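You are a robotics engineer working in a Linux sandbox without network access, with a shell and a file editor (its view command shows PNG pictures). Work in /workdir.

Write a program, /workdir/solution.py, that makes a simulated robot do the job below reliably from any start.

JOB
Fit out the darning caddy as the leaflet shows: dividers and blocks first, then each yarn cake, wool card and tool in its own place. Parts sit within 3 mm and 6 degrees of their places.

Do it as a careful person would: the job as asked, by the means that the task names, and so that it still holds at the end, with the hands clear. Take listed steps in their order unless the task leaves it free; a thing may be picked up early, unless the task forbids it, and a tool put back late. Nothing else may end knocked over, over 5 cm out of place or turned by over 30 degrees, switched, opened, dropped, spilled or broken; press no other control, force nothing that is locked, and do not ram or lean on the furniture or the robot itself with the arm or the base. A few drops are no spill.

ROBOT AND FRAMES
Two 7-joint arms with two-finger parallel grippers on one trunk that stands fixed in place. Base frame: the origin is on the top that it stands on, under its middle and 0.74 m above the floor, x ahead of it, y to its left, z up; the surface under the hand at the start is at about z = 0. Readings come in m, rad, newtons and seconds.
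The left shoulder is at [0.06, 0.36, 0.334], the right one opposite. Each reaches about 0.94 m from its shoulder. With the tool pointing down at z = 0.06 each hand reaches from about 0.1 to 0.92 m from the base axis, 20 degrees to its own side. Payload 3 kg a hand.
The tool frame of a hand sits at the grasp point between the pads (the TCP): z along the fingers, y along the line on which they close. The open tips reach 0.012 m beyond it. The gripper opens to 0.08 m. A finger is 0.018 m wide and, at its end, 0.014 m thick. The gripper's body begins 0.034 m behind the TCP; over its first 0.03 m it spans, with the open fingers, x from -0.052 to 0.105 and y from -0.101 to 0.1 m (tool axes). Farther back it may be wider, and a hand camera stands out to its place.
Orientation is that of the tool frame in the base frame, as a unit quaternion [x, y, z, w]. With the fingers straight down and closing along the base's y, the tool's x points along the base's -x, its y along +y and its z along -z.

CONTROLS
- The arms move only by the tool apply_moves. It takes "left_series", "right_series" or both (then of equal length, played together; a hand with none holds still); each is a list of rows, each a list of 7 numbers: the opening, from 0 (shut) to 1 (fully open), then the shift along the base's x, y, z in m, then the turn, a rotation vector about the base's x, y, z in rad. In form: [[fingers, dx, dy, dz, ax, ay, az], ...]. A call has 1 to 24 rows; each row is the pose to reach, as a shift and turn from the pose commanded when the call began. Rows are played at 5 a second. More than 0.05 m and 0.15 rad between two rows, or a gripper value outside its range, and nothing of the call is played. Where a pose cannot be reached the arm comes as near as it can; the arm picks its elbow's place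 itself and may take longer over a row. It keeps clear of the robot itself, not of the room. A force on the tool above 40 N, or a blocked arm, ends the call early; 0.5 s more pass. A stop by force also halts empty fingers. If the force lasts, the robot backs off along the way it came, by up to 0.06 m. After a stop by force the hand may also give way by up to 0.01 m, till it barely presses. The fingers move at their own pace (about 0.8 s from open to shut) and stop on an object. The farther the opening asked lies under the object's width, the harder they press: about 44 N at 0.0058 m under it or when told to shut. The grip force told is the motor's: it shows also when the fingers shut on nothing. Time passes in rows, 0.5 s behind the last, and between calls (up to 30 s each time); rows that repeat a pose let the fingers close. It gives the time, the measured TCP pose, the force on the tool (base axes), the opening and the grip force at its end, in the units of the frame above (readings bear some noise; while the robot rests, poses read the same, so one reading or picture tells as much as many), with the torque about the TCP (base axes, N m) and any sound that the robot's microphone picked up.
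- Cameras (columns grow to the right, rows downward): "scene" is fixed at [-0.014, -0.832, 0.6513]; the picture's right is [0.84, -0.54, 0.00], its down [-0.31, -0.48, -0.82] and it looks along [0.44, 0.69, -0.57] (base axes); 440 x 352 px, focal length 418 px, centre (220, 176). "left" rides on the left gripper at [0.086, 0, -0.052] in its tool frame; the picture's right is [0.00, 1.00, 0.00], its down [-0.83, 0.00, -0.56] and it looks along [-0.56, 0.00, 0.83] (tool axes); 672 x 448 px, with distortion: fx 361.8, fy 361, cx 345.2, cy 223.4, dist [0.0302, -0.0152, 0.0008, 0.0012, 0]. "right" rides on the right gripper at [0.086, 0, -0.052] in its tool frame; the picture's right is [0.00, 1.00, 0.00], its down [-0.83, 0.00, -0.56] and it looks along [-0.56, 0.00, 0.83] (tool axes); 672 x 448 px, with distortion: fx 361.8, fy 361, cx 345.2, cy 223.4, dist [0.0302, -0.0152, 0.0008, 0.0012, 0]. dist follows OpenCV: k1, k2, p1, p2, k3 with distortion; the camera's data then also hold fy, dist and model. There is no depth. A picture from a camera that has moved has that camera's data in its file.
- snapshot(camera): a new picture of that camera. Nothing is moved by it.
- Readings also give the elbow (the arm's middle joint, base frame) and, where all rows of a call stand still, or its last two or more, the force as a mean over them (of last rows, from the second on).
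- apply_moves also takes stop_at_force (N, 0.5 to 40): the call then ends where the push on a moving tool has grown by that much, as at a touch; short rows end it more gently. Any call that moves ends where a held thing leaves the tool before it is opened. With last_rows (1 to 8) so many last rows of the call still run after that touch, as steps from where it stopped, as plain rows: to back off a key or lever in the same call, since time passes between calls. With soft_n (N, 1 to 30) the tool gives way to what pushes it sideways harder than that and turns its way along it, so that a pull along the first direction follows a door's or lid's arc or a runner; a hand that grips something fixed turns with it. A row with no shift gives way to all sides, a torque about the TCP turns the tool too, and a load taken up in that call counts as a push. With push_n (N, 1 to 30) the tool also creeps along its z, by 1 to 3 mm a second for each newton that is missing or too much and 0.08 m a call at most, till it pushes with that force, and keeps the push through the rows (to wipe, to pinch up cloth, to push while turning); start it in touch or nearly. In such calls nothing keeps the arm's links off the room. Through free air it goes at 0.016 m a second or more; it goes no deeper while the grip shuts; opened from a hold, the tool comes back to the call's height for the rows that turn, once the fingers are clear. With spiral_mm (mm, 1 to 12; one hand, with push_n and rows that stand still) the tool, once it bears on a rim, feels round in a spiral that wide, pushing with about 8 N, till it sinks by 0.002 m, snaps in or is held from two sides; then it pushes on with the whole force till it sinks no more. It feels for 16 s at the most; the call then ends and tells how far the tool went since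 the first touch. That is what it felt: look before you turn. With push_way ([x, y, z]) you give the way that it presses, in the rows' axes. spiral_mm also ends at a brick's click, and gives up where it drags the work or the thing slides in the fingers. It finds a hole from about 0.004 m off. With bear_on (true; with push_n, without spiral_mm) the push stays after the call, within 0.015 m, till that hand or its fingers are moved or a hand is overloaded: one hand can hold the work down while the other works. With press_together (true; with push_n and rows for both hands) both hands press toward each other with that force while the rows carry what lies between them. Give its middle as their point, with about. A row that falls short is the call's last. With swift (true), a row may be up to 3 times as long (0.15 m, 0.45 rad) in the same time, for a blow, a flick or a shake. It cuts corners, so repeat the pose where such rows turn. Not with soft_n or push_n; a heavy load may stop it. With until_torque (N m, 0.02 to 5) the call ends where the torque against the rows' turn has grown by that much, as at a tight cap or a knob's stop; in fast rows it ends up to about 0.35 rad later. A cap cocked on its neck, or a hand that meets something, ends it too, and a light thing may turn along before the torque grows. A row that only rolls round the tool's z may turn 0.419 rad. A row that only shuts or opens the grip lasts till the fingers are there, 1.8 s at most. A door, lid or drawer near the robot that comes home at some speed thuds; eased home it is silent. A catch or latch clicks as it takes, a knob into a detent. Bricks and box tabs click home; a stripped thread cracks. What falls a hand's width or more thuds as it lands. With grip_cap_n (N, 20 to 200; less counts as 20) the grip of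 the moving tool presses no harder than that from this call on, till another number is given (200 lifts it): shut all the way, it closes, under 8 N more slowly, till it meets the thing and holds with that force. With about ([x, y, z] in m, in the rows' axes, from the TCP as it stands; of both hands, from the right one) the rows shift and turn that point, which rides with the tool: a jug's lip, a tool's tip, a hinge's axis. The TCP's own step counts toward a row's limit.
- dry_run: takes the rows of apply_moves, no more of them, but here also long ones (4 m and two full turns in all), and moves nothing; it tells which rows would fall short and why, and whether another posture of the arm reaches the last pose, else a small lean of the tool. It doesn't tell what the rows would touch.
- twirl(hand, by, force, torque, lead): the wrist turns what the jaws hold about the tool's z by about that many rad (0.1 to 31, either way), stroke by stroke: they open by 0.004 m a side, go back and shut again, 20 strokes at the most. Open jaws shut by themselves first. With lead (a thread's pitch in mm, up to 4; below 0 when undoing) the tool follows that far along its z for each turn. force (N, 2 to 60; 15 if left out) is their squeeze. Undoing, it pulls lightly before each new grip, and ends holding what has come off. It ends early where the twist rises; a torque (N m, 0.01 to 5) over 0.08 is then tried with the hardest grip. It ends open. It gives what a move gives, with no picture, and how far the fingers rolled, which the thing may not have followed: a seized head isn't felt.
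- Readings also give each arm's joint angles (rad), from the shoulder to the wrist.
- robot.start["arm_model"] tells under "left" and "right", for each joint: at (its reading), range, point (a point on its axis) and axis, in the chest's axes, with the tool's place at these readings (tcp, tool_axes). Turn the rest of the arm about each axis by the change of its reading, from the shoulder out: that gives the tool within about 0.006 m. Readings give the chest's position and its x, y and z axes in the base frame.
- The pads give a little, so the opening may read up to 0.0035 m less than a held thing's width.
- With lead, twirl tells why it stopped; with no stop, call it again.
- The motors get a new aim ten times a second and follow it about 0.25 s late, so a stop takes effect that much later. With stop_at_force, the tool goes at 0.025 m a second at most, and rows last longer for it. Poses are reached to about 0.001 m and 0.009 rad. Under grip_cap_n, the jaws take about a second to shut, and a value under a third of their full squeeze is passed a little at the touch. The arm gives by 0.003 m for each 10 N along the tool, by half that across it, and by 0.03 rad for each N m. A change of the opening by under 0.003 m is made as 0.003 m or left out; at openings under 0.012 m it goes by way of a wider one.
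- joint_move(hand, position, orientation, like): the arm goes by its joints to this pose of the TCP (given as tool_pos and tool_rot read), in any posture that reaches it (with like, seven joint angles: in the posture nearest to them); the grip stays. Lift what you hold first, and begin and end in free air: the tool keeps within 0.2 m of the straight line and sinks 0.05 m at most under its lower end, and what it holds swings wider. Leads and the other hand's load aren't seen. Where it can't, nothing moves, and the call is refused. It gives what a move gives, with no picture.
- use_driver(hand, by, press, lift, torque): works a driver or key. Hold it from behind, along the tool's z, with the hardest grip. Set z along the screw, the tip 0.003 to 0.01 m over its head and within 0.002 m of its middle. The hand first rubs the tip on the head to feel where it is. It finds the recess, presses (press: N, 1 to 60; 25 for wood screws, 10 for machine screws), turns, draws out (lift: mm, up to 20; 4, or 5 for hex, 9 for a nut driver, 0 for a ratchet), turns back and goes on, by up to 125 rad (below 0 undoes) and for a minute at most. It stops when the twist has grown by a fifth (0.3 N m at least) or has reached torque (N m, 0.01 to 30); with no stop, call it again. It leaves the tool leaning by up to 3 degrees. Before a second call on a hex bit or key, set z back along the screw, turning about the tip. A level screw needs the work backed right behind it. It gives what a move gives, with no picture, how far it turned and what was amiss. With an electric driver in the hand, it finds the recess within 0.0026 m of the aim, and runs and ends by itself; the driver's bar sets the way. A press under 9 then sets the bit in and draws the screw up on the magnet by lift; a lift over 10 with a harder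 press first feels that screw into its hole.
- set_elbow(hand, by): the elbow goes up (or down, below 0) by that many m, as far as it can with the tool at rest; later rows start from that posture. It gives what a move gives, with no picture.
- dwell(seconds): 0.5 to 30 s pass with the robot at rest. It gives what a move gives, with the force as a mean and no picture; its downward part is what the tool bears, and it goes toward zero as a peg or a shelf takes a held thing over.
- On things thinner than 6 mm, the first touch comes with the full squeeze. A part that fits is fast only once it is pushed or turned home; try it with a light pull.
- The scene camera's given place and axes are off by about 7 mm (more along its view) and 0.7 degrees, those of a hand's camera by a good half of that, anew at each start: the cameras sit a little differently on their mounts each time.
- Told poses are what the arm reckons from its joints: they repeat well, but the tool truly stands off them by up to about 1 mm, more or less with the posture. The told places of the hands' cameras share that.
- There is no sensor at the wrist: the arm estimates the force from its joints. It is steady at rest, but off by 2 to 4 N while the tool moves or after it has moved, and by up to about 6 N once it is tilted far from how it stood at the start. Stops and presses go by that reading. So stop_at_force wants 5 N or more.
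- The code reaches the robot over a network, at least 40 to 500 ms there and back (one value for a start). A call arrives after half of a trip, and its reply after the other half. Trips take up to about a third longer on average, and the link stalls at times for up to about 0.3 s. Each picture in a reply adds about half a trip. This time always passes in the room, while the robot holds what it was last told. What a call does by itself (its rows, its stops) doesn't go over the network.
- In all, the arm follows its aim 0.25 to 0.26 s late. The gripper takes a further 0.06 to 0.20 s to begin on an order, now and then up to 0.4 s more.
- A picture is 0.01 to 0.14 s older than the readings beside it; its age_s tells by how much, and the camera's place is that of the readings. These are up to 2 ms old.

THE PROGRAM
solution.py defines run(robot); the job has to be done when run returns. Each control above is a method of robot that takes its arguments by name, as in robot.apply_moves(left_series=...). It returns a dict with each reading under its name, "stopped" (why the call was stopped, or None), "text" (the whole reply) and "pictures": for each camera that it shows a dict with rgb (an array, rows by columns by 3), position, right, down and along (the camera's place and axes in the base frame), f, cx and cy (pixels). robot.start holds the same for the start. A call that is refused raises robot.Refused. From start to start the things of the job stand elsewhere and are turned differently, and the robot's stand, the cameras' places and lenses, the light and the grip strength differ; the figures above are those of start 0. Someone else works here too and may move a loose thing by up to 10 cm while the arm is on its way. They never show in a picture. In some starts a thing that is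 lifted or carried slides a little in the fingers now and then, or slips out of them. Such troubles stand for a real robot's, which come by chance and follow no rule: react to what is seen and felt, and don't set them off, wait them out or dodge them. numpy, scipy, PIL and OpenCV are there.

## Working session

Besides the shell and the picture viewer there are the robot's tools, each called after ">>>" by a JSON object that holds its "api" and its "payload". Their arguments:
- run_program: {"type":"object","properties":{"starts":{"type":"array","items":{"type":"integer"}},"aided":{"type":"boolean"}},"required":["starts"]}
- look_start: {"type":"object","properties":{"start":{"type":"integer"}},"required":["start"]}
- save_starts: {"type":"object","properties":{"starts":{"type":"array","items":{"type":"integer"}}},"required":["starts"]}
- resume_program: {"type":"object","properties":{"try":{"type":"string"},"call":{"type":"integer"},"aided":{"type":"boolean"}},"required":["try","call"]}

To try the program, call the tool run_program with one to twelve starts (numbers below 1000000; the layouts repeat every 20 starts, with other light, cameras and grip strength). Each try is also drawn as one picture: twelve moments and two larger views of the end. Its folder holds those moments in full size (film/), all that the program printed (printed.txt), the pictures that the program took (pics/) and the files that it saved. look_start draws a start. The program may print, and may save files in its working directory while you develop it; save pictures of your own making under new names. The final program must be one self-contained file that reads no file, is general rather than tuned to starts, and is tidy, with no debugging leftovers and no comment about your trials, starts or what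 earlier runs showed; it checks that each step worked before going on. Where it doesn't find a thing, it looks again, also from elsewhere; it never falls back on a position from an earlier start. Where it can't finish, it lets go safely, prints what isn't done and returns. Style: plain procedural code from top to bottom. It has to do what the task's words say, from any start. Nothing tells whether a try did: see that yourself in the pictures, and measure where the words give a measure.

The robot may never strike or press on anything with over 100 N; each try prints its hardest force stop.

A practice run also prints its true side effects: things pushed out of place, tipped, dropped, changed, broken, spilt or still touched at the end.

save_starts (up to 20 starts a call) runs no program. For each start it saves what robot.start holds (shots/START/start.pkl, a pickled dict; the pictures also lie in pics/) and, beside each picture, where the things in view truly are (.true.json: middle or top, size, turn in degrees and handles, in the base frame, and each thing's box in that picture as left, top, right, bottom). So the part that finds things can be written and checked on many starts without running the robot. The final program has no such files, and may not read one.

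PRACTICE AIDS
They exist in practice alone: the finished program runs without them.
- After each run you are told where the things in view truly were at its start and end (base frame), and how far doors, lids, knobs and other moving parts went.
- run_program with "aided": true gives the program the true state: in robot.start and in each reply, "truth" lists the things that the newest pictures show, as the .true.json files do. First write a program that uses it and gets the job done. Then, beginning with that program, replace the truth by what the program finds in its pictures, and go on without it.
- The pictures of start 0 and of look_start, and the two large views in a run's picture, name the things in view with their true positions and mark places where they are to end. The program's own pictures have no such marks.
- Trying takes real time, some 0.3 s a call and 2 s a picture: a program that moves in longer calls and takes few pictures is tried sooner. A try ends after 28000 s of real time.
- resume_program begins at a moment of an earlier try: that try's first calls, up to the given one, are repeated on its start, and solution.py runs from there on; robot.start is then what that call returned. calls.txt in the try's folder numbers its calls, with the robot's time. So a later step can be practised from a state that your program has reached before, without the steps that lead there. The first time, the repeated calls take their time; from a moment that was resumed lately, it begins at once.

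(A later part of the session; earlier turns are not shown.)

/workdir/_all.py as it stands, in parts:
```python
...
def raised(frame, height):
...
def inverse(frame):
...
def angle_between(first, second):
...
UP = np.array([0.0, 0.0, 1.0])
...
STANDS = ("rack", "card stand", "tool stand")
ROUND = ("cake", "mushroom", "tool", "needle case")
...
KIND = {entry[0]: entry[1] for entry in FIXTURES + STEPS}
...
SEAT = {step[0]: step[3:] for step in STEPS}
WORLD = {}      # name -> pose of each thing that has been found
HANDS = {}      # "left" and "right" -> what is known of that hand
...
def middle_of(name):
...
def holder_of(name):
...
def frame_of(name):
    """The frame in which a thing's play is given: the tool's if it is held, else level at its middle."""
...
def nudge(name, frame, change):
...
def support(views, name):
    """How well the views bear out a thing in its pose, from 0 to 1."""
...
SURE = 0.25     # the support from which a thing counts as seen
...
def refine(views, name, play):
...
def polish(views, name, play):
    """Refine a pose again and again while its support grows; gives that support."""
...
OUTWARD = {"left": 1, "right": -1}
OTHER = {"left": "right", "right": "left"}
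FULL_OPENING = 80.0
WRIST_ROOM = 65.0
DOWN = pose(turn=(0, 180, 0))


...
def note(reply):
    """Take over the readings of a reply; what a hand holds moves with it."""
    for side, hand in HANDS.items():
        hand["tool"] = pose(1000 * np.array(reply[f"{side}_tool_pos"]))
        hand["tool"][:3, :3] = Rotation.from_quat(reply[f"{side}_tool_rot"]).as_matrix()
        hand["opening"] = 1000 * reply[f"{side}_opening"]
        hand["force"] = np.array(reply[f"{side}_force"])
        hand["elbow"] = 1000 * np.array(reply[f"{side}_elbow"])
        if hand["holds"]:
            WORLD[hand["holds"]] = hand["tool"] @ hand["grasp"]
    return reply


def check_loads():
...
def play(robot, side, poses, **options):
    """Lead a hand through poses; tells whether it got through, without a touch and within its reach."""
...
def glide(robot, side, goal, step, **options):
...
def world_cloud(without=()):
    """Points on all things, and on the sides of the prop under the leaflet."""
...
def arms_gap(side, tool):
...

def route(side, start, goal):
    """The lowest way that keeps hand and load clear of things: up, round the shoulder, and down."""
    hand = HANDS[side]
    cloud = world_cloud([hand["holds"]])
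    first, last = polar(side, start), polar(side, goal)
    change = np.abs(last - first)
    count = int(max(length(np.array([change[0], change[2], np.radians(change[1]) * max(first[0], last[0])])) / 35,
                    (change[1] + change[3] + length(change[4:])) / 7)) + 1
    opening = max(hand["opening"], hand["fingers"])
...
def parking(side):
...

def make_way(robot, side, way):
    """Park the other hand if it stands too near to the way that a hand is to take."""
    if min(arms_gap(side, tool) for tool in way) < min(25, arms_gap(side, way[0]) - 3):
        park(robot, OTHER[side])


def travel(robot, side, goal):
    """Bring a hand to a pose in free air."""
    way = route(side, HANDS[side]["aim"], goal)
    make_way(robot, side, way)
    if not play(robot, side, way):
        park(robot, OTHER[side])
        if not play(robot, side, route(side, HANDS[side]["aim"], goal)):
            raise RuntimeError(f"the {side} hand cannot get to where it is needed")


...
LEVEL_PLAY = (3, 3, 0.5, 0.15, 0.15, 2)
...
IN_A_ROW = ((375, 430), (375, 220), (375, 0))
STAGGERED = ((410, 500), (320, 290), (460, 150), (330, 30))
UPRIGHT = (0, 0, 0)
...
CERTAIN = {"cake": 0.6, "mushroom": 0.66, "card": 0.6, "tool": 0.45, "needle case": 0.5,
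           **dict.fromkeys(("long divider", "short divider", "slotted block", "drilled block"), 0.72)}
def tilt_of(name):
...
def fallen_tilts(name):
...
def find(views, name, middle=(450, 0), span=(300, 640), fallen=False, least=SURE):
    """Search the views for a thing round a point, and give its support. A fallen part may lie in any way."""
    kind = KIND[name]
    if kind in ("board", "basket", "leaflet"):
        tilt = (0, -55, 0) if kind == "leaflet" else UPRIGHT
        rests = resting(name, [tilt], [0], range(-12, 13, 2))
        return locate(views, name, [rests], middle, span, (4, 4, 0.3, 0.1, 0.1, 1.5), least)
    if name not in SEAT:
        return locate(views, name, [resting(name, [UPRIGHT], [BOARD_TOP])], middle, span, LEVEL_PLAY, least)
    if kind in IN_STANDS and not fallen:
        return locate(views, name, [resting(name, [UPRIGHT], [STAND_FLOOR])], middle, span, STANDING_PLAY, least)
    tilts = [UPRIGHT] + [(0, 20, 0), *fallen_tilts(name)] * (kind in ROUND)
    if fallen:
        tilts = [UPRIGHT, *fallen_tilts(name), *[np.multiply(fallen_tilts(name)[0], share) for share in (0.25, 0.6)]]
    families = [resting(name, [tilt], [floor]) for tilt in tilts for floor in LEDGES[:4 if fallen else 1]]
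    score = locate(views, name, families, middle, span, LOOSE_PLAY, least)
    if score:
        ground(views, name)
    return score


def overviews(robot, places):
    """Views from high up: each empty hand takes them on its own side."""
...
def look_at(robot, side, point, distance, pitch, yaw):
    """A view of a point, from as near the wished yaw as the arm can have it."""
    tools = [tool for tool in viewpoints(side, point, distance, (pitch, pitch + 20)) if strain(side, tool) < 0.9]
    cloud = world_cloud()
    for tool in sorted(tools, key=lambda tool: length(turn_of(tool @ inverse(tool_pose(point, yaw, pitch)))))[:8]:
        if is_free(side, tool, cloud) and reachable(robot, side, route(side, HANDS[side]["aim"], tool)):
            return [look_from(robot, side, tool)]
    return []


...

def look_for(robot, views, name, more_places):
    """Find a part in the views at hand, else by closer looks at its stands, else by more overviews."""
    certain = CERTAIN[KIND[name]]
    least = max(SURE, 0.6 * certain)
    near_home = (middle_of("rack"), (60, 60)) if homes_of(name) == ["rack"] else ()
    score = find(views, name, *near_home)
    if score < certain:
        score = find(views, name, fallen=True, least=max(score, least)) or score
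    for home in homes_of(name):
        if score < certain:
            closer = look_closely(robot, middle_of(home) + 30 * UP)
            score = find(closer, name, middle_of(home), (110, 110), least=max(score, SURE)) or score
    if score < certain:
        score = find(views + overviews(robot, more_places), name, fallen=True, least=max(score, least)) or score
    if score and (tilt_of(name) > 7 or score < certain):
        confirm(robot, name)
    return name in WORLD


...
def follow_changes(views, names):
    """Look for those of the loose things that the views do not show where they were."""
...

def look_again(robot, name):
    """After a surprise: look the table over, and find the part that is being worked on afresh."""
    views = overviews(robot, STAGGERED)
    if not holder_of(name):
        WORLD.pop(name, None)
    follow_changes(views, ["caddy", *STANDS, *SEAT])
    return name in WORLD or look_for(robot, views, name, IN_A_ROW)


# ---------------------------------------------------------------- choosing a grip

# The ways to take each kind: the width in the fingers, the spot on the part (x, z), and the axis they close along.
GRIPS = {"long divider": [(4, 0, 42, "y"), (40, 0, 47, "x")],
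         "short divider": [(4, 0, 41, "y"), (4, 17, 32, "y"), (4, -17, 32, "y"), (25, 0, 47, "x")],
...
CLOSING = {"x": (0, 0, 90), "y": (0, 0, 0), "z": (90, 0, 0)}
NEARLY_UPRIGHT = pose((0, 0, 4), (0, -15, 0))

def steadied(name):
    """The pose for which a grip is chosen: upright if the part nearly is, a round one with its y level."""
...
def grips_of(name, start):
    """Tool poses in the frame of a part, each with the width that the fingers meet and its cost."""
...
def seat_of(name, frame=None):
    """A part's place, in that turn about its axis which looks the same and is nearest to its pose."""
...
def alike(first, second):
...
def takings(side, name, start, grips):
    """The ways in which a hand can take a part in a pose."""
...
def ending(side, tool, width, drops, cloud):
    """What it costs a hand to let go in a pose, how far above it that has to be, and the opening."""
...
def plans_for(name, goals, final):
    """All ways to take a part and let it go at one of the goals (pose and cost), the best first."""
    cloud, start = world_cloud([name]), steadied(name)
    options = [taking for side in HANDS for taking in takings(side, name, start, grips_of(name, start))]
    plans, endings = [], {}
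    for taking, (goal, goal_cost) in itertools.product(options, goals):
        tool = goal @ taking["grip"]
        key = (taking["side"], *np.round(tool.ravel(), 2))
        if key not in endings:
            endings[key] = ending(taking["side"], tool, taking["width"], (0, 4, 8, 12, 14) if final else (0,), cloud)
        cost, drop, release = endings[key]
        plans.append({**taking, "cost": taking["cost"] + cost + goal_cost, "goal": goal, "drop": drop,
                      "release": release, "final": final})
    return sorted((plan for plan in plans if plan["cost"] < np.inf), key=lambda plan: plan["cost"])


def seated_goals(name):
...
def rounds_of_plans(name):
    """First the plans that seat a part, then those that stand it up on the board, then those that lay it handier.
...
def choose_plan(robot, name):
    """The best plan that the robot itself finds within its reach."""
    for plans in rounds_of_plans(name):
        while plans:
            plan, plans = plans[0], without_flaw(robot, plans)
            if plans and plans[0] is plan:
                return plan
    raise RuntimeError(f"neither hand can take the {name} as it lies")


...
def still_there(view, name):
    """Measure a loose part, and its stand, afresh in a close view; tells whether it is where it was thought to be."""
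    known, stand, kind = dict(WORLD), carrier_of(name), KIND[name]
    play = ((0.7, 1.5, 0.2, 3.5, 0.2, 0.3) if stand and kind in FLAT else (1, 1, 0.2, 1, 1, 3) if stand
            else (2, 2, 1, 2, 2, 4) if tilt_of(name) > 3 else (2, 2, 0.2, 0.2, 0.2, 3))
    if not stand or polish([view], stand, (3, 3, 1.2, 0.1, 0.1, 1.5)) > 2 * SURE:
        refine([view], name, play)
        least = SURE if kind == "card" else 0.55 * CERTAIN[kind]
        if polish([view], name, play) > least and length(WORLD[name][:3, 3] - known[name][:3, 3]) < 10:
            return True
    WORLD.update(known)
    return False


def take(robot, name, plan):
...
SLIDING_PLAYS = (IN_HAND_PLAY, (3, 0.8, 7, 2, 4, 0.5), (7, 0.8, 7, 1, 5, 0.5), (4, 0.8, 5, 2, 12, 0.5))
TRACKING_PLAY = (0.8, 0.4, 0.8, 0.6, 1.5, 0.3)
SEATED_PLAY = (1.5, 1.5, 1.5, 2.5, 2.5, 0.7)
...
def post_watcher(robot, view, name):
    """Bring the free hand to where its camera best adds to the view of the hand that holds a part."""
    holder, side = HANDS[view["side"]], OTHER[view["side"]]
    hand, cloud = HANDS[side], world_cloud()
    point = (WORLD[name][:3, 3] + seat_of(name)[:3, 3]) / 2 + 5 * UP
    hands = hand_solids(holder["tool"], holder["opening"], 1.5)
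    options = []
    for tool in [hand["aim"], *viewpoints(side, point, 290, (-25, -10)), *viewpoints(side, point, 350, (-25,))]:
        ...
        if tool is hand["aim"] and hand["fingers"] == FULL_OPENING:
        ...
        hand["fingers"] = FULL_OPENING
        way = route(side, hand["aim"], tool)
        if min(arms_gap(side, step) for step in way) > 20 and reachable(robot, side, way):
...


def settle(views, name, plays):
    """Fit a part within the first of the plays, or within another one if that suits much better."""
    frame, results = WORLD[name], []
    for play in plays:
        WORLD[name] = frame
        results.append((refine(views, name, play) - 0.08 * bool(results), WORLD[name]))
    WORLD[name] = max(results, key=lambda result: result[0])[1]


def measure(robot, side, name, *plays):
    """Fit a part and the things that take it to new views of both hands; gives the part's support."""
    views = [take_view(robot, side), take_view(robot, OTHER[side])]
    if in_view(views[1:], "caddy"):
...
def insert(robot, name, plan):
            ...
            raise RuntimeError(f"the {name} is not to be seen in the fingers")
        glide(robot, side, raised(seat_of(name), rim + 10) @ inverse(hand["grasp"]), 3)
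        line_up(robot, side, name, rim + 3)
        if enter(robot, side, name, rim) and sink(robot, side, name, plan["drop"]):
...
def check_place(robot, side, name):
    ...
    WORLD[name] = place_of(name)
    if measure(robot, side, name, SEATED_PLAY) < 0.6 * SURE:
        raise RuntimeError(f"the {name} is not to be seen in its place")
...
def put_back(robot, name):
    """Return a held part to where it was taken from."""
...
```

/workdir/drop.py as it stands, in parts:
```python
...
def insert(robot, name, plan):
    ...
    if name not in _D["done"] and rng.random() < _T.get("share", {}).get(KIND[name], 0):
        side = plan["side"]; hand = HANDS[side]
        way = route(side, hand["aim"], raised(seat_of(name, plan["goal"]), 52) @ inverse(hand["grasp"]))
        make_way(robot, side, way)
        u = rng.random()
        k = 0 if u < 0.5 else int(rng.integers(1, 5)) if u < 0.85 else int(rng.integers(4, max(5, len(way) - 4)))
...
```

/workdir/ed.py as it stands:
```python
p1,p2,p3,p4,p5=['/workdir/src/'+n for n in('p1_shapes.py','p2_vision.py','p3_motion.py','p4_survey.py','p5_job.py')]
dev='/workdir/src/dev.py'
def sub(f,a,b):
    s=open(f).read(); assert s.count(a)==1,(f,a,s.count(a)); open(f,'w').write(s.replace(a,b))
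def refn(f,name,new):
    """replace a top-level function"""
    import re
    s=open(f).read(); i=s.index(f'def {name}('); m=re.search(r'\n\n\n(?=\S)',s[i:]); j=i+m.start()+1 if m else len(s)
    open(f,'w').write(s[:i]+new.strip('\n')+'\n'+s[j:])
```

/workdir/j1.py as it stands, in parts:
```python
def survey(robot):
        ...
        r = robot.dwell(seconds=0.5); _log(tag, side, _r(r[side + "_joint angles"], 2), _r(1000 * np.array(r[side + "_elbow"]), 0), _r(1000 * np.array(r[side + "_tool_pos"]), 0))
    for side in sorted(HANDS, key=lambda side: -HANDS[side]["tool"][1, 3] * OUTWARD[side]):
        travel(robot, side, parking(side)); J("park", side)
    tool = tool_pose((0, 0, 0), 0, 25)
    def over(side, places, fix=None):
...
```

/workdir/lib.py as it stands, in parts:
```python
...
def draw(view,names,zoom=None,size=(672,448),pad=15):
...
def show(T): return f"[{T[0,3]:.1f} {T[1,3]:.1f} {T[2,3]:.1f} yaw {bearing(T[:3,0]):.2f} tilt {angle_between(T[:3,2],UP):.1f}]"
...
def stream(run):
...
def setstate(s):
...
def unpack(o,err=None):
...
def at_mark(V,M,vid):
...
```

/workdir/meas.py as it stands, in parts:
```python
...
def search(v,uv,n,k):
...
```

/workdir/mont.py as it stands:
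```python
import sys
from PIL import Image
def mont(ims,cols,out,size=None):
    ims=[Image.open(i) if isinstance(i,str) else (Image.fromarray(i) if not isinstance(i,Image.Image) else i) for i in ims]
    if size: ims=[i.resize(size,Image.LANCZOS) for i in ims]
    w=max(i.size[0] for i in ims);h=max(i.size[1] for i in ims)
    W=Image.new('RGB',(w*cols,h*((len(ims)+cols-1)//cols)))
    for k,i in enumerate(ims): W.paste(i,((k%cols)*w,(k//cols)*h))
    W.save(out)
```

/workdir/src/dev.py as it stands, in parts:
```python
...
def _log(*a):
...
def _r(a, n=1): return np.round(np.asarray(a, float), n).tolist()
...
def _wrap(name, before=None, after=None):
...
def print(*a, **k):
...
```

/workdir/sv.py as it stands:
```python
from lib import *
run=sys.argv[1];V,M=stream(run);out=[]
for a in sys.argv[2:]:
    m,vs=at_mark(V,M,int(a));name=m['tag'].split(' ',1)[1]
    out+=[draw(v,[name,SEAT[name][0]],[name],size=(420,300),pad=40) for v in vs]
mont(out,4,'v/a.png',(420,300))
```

```bash
cd /workdir; python3 - <<'E'
from ed import *
sub(p3,'''        hand["elbow"] = 1000''','''        hand["joints"] = reply[f"{side}_joint angles"]
        hand["elbow"] = 1000''')
sub(p3,'''def route(side, start, goal):''','''def route(side, goal):''')
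sub(p3,'''    hand = HANDS[side]
    cloud = world_cloud([hand["holds"]])
''','''    hand = HANDS[side]
    start, cloud = hand["aim"], world_cloud([hand["holds"]])
''')
sub(p3,'''WRIST_ROOM = 65.0
''','''WRIST_ROOM = 65.0
PARKED_JOINTS = [-0.4, -0.5, -0.35, 2.5, -0.2, 1.1, -0.3]
''')
refn(p3,'park','''def is_wound(side):
    """Whether the first and third joints have turned far against each other, which cuts down the arm's reach."""
    return abs(HANDS[side]["joints"][0] - HANDS[side]["joints"][2]) > 2


def park(robot, side):
    """Take a hand out of the way, and unwind its arm there."""
    goal = parking(side)
    if not play(robot, side, route(side, goal)):
        raise RuntimeError(f"the {side} hand cannot get out of the way")
    if is_wound(side):
        note(robot.joint_move(hand=side, position=(goal[:3, 3] / 1000).tolist(), like=PARKED_JOINTS,
                              orientation=Rotation.from_matrix(goal[:3, :3]).as_quat().tolist()))
        check_loads()


def is_crowded(side, way):
    return min(arms_gap(side, tool) for tool in way) < min(25, arms_gap(side, way[0]) - 3)


def park_both(robot):
    for side in sorted(HANDS, key=lambda side: is_crowded(side, route(side, parking(side)))):
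        park(robot, side)
''')
refn(p3,'make_way','''def make_way(robot, side, way):
    """Park the other hand if it stands too near to the way that a hand is to take."""
    other = OTHER[side]
    if is_crowded(side, way):
        if is_crowded(other, route(other, parking(other))):
            park_both(robot)
        else:
            park(robot, other)
''')
refn(p3,'travel','''def travel(robot, side, goal):
    """Bring a hand to a pose in free air."""
    make_way(robot, side, route(side, goal))
    if not play(robot, side, route(side, goal)):
        park_both(robot)
        if not play(robot, side, route(side, goal)):
            raise RuntimeError(f"the {side} hand cannot get to where it is needed")
''')
sub(p4,'''route(side, HANDS[side]["aim"], tool)''','''route(side, tool)''')
sub(p4,'''    for side in sorted(HANDS, key=lambda side: -HANDS[side]["tool"][1, 3] * OUTWARD[side]):
        travel(robot, side, parking(side))
''','''    park_both(robot)
''')
sub(p5,'''    for side in sorted(HANDS, key=lambda side: -HANDS[side]["tool"][1, 3] * OUTWARD[side]):
        travel(robot, side, parking(side))
''','''    park_both(robot)
''')
sub(p5,'''route(side, hand["aim"], tool)''','''route(side, tool)''')
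sub(p5,'''    for plans in rounds_of_plans(name):
        while plans:''','''    if any(is_wound(side) for side in HANDS):
        park_both(robot)
    for plans in rounds_of_plans(name):
        while plans:''')
s=open('drop.py').read().replace('route(side, hand["aim"], ','route(side, ').replace("        make_way(robot, side, way)\n","        make_way(robot, side, way); way = route(side, raised(seat_of(name, plan['goal']), 52) @ inverse(hand['grasp']))\n"); open('drop.py','w').write(s)
s=open(dev).read()+'''_wrap("park_both", before=lambda robot: _log("NOTE both", [_r(h["joints"][:3]) for h in HANDS.values()]) if WORLD else 0, after=lambda r, robot: _log("  joints", [_r(h["joints"][:3]) for h in HANDS.values()]))
'''
open(dev,'w').write(s)
E
grep -n "route(" src/*.py | cut -c1-140
cat > t8.py <<'E'
from t3 import *
out=[]
for run in ('025_start13','024_start24','025_start1'):
    V,M=stream(run)
    l=[l for l in open(f'runs/{run}/trace.txt') if 'still left short divider False' in l][0]; i=int(l.split(' v')[-1].split()[0])
    setstate(V[i]['before']); v=unpack(V[i]); n='left short divider'
    print(run,show(WORLD['rack']),show(WORLD[n]),support([v],'rack'),support([v],n))
    out.append(draw(v,['rack',n,'right short divider'],['rack'],size=(450,330),pad=40))
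    print(polish([v],'rack',(3, 3, 1.2, 0.1, 0.1, 1.5)),show(WORLD['rack']),support([v],n))
    print(refine([v],n,(0.7, 1.5, 0.2, 3.5, 0.2, 0.3)),polish([v],n,(0.7, 1.5, 0.2, 3.5, 0.2, 0.3)),show(WORLD[n]))
    out.append(draw(v,['rack',n,'right short divider'],['rack'],size=(450,330),pad=40))
mont(out[::2]+out[1::2],3,'v/a.png',(450,330))
E
python3 t8.py
```

```text
src/p3_motion.py:215:def route(side, goal):
src/p3_motion.py:260:    if not play(robot, side, route(side, goal)):
src/p3_motion.py:273:    for side in sorted(HANDS, key=lambda side: is_crowded(side, route(side, parking(side)))):
src/p3_motion.py:281:        if is_crowded(other, route(other, parking(other))):
src/p3_motion.py:289:    make_way(robot, side, route(side, goal))
src/p3_motion.py:290:    if not play(robot, side, route(side, goal)):
src/p3_motion.py:292:        if not play(robot, side, route(side, goal)):
src/p4_survey.py:88:        if is_free(side, tool, cloud) and reachable(robot, side, route(side, tool)):
src/p5_job.py:331:        way = route(side, tool)
025_start13 [341.0 310.5 11.3 yaw -0.22 tilt 0.0] [302.8 310.5 14.0 yaw 89.88 tilt 0.3] 0.1722597042949652 0.1845578719873759
0.5177410666776054 [339.0 309.2 11.6 yaw 0.25 tilt 0.0] 0.820375001318531
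0.8226589118075069 0.8228971227349359 [300.5 308.9 14.3 yaw 90.32 tilt 0.6]
024_start24 [340.5 310.5 10.4 yaw -0.06 tilt 0.0] [302.3 310.5 13.8 yaw 89.88 tilt 0.1] 0.27798200919061705 0.3962913696870081
0.5018671046332521 [339.3 308.5 10.0 yaw -0.02 tilt 0.0] 0.8193044559586615
0.820900096402814 0.8213708836895725 [301.0 308.4 13.4 yaw 89.93 tilt 0.4]
025_start1 [291.0 261.9 12.7 yaw 0.01 tilt 0.0] [252.4 262.0 14.7 yaw 90.05 tilt 0.4] 0.4406470326035752 0.8414516719390771
0.4702296336673154 [290.9 261.9 12.6 yaw 0.32 tilt 0.0] 0.858044602398184
0.851048724759104 0.851048724759104 [252.4 262.1 14.5 yaw 90.48 tilt 0.4]
```

View /workdir/v/a.png

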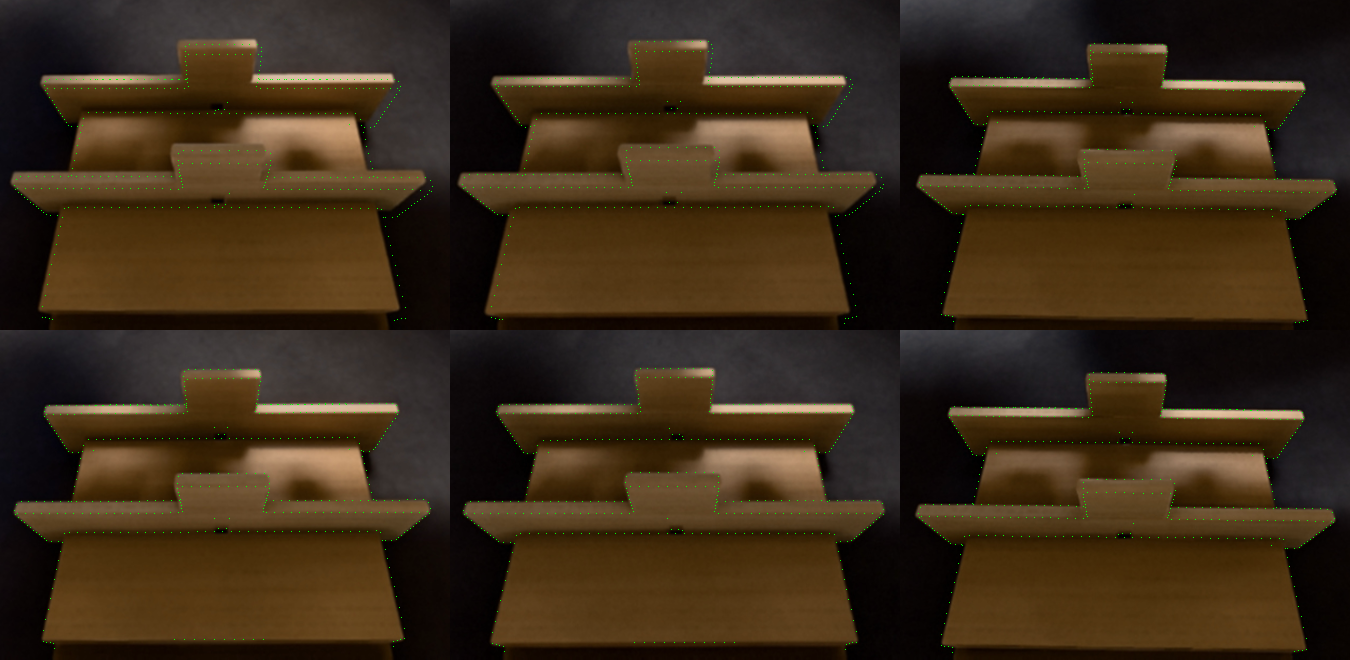

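```bash
cd /workdir; python3 - <<'E'
from ed import *
sub(p5,'''(3, 3, 1.2, 0.1, 0.1, 1.5)) > 2 * SURE''','''(3, 3, 1.2, 0.1, 0.1, 1.5)) > 1.5 * SURE''')
E
awk -F'[][]' '{split($2,a," "); if (a[1]>=585 && a[1]<=655) print}' runs/025_start0/trace.txt | cut -c1-150 | grep -v "reply dry"; grep -n "def at_mark" -A8 lib.py
```

```text
[585 1216s] PRINT Trouble with the blue card: the blue card was dropped for a test.
[614 1273s]   find blue card True [476.8 -414.9 13.0 yaw 90.6 tilt 1.0] 0.66 v 163 8
[614 1273s] NOTE again blue card True [477.0, -415.0, 44.0] tilt 1 truth d=[-0.0, 6.0, 6.0] tilt 30
[616 1273s] PLAN blue card [476.8 -414.9 13.0 yaw 90.6 tilt 1.0] right cost 3.9 open 27.0 rel 17.0 drop 12 final True grip [0.0, 0.0, 64.0] pitch 0 ta
[620 1287s]   still blue card True [474.0 -413.9 12.8 yaw 90.9 tilt 6.3] v171 s=0.30
[624 1297s]   took op 5.8999999999999995
[624 1297s]   rim 20
[635 1318s]   watcher [466.0, 72.0, 261.0] [-69.0, -0.0, -25.0]
[637 1318s]   grasp v173 s=0.32 moved [-0.8, -2.3, 9.5] [-1.0, -1.6, 0.0]
[637 1318s]   meas v173 s=0.33 dx=-1.14 dy=[-2.52, -2.68] z=[50.9, 51.8] tilt=1.9 F=[1.2, -0.5, 2.1] lag=[0.6, 0.2, -0.4] op=5.9 cad=[356.1, -81.2, 9.
[642 1326s]   meas v175 s=0.33 dx=0.04 dy=[-0.19, -0.05] z=[23.5, 22.9] tilt=0.4 F=[-1.1, 0.4, 2.2] lag=[0.3, 0.1, -0.0] op=5.9 cad=[355.7, -81.2, 9.5
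[646 1332s]   meas v177 s=0.31 dx=-0.20 dy=[-0.66, -0.45] z=[16.8, 16.5] tilt=0.2 F=[-1.6, 0.6, 1.6] lag=[0.4, 0.0, 0.2] op=5.9 cad=[356.1, -81.2, 9.9
[647 1336s]   reply apply_moves stopped in row 3 (right hand): the force on the tool changed by as much as was asked; the commanded pose now lies on t
[648 1338s]   wiggle 1.0
[652 1344s]   meas v179 s=0.32 dx=-1.59 dy=[-0.34, 0.17] z=[15.5, 15.6] tilt=0.9 F=[-1.0, -1.4, 4.7] lag=[-0.1, -1.4, 0.8] op=5.9 cad=[356.0, -81.1, 9
[653 1348s]   reply apply_moves stopped in row 2 (right hand): the force on the tool changed by as much as was asked; the commanded pose now lies on t
[653 1348s]   sunk True 12 15.6 F [-1.1, -0.1, 2.2]
53:def at_mark(V,M,vid):
54-    m=next(m for m in M if m['ids'] and vid in m['ids']);setstate(m)
55-    return m,[unpack(V[i],m['errors'].get(i)) for i in m['ids']]
```

```bash
cd /workdir; grep -n "meas v181" runs/025_start0/trace.txt | cut -c1-120; python3 sv.py 025_start0 171 173 179 181; cat > t8.py <<'E'
import re,glob,collections,numpy as np
# supports by kind and stage over the nominal runs
D=collections.defaultdict(list)
for f in glob.glob('runs/02[145]_*/trace.txt'):
    cur=None
    for l in open(f):
        m=re.search(r'\] PART (.*)',l)
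        if m: cur=m.group(1); k=cur.split()[-1].replace('hook','tool').replace('pick','tool'); k='white' if cur=='latch hook' else k
        m=re.search(r'  (still|meas|grasp) .*s=([\d.]+)',l)
        if m and cur:
            st=m.group(1)
            if st=='meas' and ' gr=' not in l: st='seated'
            if st=='still' and 'False' in l: continue
            D[k,st].append(float(m.group(2)))
for k in sorted(D): a=np.sort(D[k]); print(k,len(a),a[:7],np.percentile(a,[10,50]).round(2))
E
python3 t8.py
```

```text
222:[659 1355s]   meas v181 s=0.37 dx=0.75 dy=[-3.96, -5.5] z=[-2.2, -0.4] tilt=5.6 F=[-0.2, 0.2, -0.9] lag=[-0.2, 0.7, 
('block', 'grasp') 44 [0.79 0.81 0.82 0.82 0.82 0.83 0.83] [0.82 0.85]
('block', 'meas') 142 [0.79 0.8  0.8  0.81 0.81 0.82 0.82] [0.83 0.86]
('block', 'seated') 44 [0.84 0.85 0.86 0.86 0.86 0.86 0.87] [0.86 0.9 ]
('block', 'still') 47 [0.85 0.87 0.87 0.87 0.88 0.88 0.88] [0.88 0.91]
('cake', 'grasp') 70 [0.21 0.49 0.55 0.55 0.56 0.56 0.58] [0.58 0.65]
('cake', 'meas') 220 [0.32 0.34 0.34 0.37 0.38 0.39 0.41] [0.51 0.61]
('cake', 'seated') 66 [0.51 0.52 0.54 0.54 0.57 0.6  0.6 ] [0.6 0.7]
('cake', 'still') 71 [0.4  0.41 0.47 0.48 0.49 0.51 0.53] [0.55 0.64]
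('card', 'grasp') 55 [0.32 0.46 0.48 0.49 0.51 0.52 0.52] [0.52 0.62]
('card', 'meas') 193 [0.26 0.31 0.31 0.32 0.33 0.33 0.33] [0.4  0.57]
('card', 'seated') 53 [0.28 0.3  0.33 0.34 0.36 0.37 0.37] [0.37 0.62]
('card', 'still') 65 [0.27 0.3  0.41 0.41 0.44 0.46 0.46] [0.46 0.61]
('case', 'grasp') 15 [0.42 0.46 0.56 0.6  0.64 0.64 0.66] [0.5  0.66]
('case', 'meas') 64 [0.34 0.38 0.4  0.51 0.52 0.56 0.58] [0.58 0.69]
('case', 'seated') 15 [0.54 0.58 0.6  0.61 0.62 0.62 0.66] [0.59 0.67]
('case', 'still') 17 [0.38 0.39 0.5  0.51 0.51 0.52 0.52] [0.46 0.57]
('divider', 'grasp') 89 [0.62 0.63 0.65 0.67 0.68 0.68 0.69] [0.7  0.82]
('divider', 'meas') 426 [0.45 0.55 0.58 0.59 0.61 0.61 0.61] [0.67 0.81]
('divider', 'seated') 69 [0.55 0.71 0.75 0.75 0.75 0.75 0.76] [0.76 0.82]
('divider', 'still') 74 [0.26 0.65 0.71 0.73 0.73 0.75 0.75] [0.78 0.84]
('mushroom', 'grasp') 21 [0.34 0.45 0.59 0.6  0.6  0.6  0.6 ] [0.59 0.63]
('mushroom', 'meas') 60 [0.26 0.36 0.44 0.45 0.47 0.47 0.48] [0.48 0.6 ]
('mushroom', 'seated') 19 [0.42 0.47 0.48 0.5  0.52 0.55 0.6 ] [0.48 0.65]
('mushroom', 'still') 29 [0.28 0.29 0.32 0.52 0.55 0.56 0.57] [0.48 0.65]
('tool', 'grasp') 33 [0.21 0.5  0.53 0.57 0.57 0.58 0.59] [0.57 0.65]
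('tool', 'meas') 153 [0.21 0.23 0.26 0.27 0.27 0.29 0.29] [0.34 0.56]
('tool', 'seated') 32 [0.58 0.58 0.64 0.67 0.68 0.7  0.7 ] [0.67 0.75]
('tool', 'still') 38 [0.4  0.58 0.6  0.62 0.63 0.63 0.65] [0.63 0.71]
('white', 'grasp') 16 [0.45 0.47 0.5  0.5  0.52 0.54 0.6 ] [0.48 0.61]
('white', 'meas') 65 [0.3  0.34 0.38 0.4  0.4  0.42 0.45] [0.45 0.6 ]
('white', 'seated') 16 [0.51 0.55 0.55 0.57 0.61 0.62 0.67] [0.55 0.71]
('white', 'still') 18 [0.51 0.52 0.59 0.65 0.78 0.79 0.8 ] [0.57 0.82]
```

View /workdir/v/a.png

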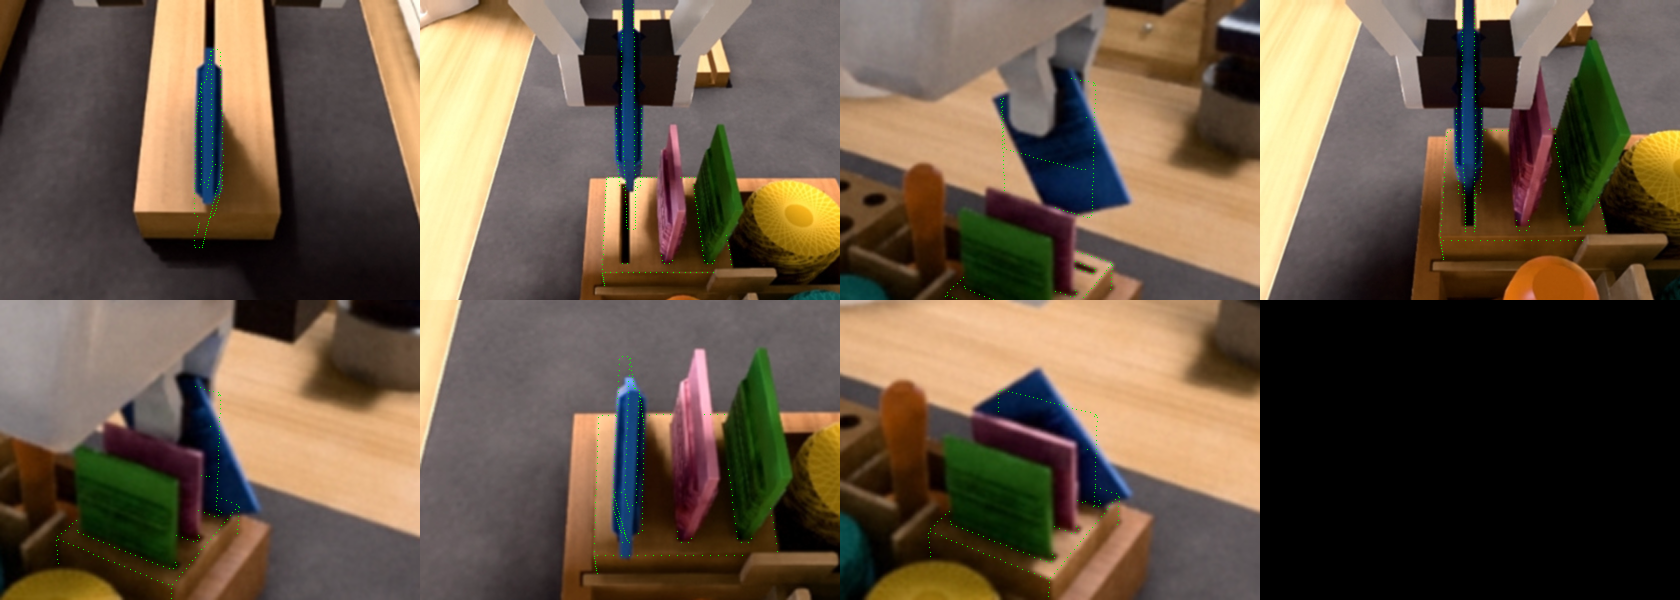

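```bash
cd /workdir; python3 - <<'E'
from ed import *
refn(p5,'settle','''def settle(views, name, plays):
    """Fit a part within the first of the plays; within another one, or swung round, if that suits much better."""
    frame, results = WORLD[name], []
    for play, swing in [*itertools.product(plays, [0]), *itertools.product([SWINGING_PLAY], (-40, -20, 20, 40))]:
        if swing and max(score for score, _ in results) > 0.75 * CERTAIN[KIND[name]]:
            break
        WORLD[name] = frame
        nudge(name, frame_of(name), (0, 0, 0, 0, swing, 0))
        score = [refine(views, name, play) for _ in range(1 + bool(swing))][-1]
        results.append((score - 0.08 * bool(results), WORLD[name]))
    WORLD[name] = max(results, key=lambda result: result[0])[1]
''')
sub(p5,'''TRACKING_PLAY = ''','''SWINGING_PLAY = (6, 0.8, 6, 1, 7, 0.5)
TRACKING_PLAY = ''')
sub(p5,'''name, SEATED_PLAY) < 0.6''','''name, SEATED_PLAY, (2, 2, 7, 4, 4, 2)) < 0.6''')
sub(p4,'''    tilts = [UPRIGHT] + [(0, 20, 0), *fallen_tilts(name)] * (kind in ROUND)
    if fallen:
        tilts = [UPRIGHT, *fallen_tilts(name), *[np.multiply(fallen_tilts(name)[0], share) for share in (0.25, 0.6)]]
''','''    tilts = [UPRIGHT] + [(0, 20, 0), *fallen_tilts(name)] * (kind in ROUND)
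    if fallen:
        leans = [np.multiply(tilt, share) for tilt in fallen_tilts(name)[:1 + (kind == "card")] for share in (0.25, 0.6)]
        tilts = [UPRIGHT, *fallen_tilts(name), *leans]
''')
E
cat > t8.py <<'E'
from t3 import *
V,M=stream('025_start0'); n='blue card'
for i,plays in ((173,SLIDING_PLAYS),(181,(SEATED_PLAY,(2, 2, 7, 4, 4, 2)))):
    m,vs=at_mark(V,M,i); 
    WORLD[n]=V[i]['before']['WORLD'][n]
    t=time.time(); settle(vs,n,plays); print(i,show(WORLD[n]),support(vs,n),time.time()-t)
def views_at(run,call,n=8):
    V,M=stream(run); ids=[i for i in range(len(V)) if V[i]['call']<=call]
    setstate(V[ids[-n]]['before']); return V,ids
for run,call in (('025_start0',614),('025_start11',535),('025_start11',580),('025_start13',473),('025_start2',437),('025_start1',187),('025_start13',128)):
    V,ids=views_at(run,call); vs=[unpack(V[i]) for i in ids[-8:]]
    out=[]
    for s in STANDS:
        a=support(vs,s); f=WORLD[s]; b=polish(vs,s,LEVEL_PLAY); out.append(f'{s} {a:.2f}>{b:.2f} {(WORLD[s]-f)[:2,3].round(1)}')
    print(run,ids[-8],[v['side'][0] for v in vs].count('l'),out)
    if call in(614,580): WORLD.pop(n,None); print(find(vs,n,(475,-415 if call==614 else -250),(50,50),fallen=True),show(WORLD[n]),middle_of(n))
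E
python3 t8.py
```

```text
173 [307.1 -3.8 95.0 yaw 89.64 tilt 26.0] 0.5632234559979203 0.4081113338470459
181 [305.6 -2.9 55.5 yaw 89.33 tilt 41.8] 0.5127404559220627 0.9774994850158691
025_start0 163 4 ['rack 0.89>0.93 [-1.2  0.8]', 'card stand 0.93>0.93 [0. 0.]', 'tool stand 0.94>0.94 [0. 0.]']
0.8198965476121399 [476.9 -395.6 24.2 yaw 89.76 tilt 28.9] [ 477.4  -410.51   51.39]
025_start11 139 4 ['rack 0.90>0.91 [-0.6 -1. ]', 'card stand 0.38>0.81 [ 7.6 -1. ]', 'tool stand 0.88>0.88 [0. 0.]']
025_start11 151 4 ['rack 0.90>0.92 [-0.6 -1. ]', 'card stand 0.40>0.52 [ 1.8 -0.4]', 'tool stand 0.90>0.91 [-0.  0.]']
0.8492082978906664 [477.3 -251.0 15.3 yaw -93.01 tilt 7.9] [ 479.25 -247.28   45.96]
025_start13 121 4 ['rack 0.89>0.89 [0. 0.]', 'card stand 0.91>0.91 [-0.1 -0.1]', 'tool stand 0.91>0.92 [-0.2 -0.1]']
025_start2 109 4 ['rack 0.81>0.90 [ 0.1 -2.3]', 'card stand 0.91>0.95 [-0.3 -1.4]', 'tool stand 0.94>0.95 [-0.2  0.9]']
025_start1 37 4 ['rack 0.75>0.80 [-0.6 -1.9]', 'card stand 0.93>0.93 [0. 0.]', 'tool stand 0.88>0.90 [0.6 1.4]']
025_start13 25 4 ['rack 0.82>0.83 [-0.1 -0.3]', 'card stand 0.96>0.96 [0. 0.]', 'tool stand 0.92>0.92 [-0.1  0.1]']
```

```bash
cd /workdir; python3 - <<'E'
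from ed import *
refn(p4,'look_again','''def look_again(robot, name):
    """After a surprise: look the table over, and find the part that is being worked on afresh."""
    views = overviews(robot, STAGGERED)
    if not holder_of(name):
        WORLD.pop(name, None)
    for stand in STANDS:
        if stand not in WORLD:
            find(views, stand)
        elif polish(views, stand, LEVEL_PLAY) < 0.7:
            find(views, stand, middle_of(stand), (125, 125), least=0.7)
    follow_changes(views, ["caddy", *SEAT])
    return name in WORLD or look_for(robot, views, name, IN_A_ROW, wary=True)
''')
sub(p4,'''def look_for(robot, views, name, more_places):''','''def look_for(robot, views, name, more_places, wary=False):''')
sub(p4,'''    if score and (tilt_of(name) > 7 or score < certain):''','''    if score and (wary or tilt_of(name) > 7 or score < certain):''')
sub(p5,'''        glide(robot, side, raised(seat_of(name), rim + 10) @ inverse(hand["grasp"]), 3)
''','''        tool = seat_of(name) @ inverse(hand["grasp"])
        if not alike(inverse(hand["grasp"]), plan["grip"]):
            cost, plan["drop"], plan["release"] = ending(side, tool, hand["width"], DROPS, world_cloud([name]))
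            if cost == np.inf:
                put_back(robot, name)
                raise RuntimeError(f"the {name} sits too much askew in the fingers")
        glide(robot, side, raised(tool, rim + 10), 3)
''')
sub(p5,'''(0, 4, 8, 12, 14) if final''','''DROPS if final''')
sub(p5,'''NEARLY_UPRIGHT = ''','''DROPS = (0, 4, 8, 12, 14)      # how far over its place a part may be let go once it is in
NEARLY_UPRIGHT = ''')
E
cat > t8.py <<'E'
from t3 import *
st('025_start9',531); n='green card'; print(WORLD[n].round(2))
start=steadied(n); g=grips_of(n,start); print(len(g))
cloud=world_cloud([n])
for s in HANDS:
    T=list(takings(s,n,start,g)); print(s,len(T))
    for t in T:
        e=min(ending(s,end@t['grip'],t['width'],DROPS,cloud)[0] for end,_ in seated_goals(n))
        print('  ',t['width'],t['grip'][:3,3].round(),round(angle_between(t['grip'][:3,2],-UP)),round(t['cost'],1),e)
E
python3 t8.py | awk 'NR<7 || NR%3==0' | head -50
```

```text
[[  0.     1.     0.   461.65]
 [ -0.     0.    -1.   -49.73]
 [ -1.     0.     0.    30.87]
 [  0.     0.     0.     1.  ]]
192
left 39
   62 [-14.   0.  31.] 90 1.7 inf
   62 [-13.   0.  31.] 90 1.7 inf
   62 [-12.   0.  31.] 90 1.5 inf
   62 [-8.  0. 31.] 90 1.2 inf
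   62 [-14.   0.  31.] 90 1.7 inf
   62 [-12.   0.  31.] 90 1.7 inf
   62 [-14.   0.  31.] 90 1.7 inf
   62 [-14.   0.  31.] 90 1.8 inf
   3 [-9.  0. 60.] 120 1.0 inf
   3 [-4.  0. 60.] 115 0.5 inf
   3 [-8. -0. 60.] 105 0.8 inf
   3 [-2. -0. 60.] 100 0.5 inf
   3 [-6.  0. 60.] 90 1.1 inf
   62 [-14.   0.  31.] 90 1.4 inf
   62 [-13.   0.  31.] 90 1.4 inf
   62 [-11.   0.  31.] 90 1.3 inf
   62 [-13.   0.  31.] 90 1.0 inf
   62 [-9.  0. 31.] 90 1.1 inf
   62 [-11.   0.  31.] 90 1.3 inf
   62 [-13.   0.  31.] 90 1.4 inf
   62 [-14.   0.  31.] 90 1.4 inf
   62 [-14.   0.  31.] 90 1.5 inf
   3 [-2. -0. 60.] 100 0.6 inf
   3 [-8.  0. 60.] 110 0.4 inf
   3 [-9.  0. 60.] 120 0.5 inf
```

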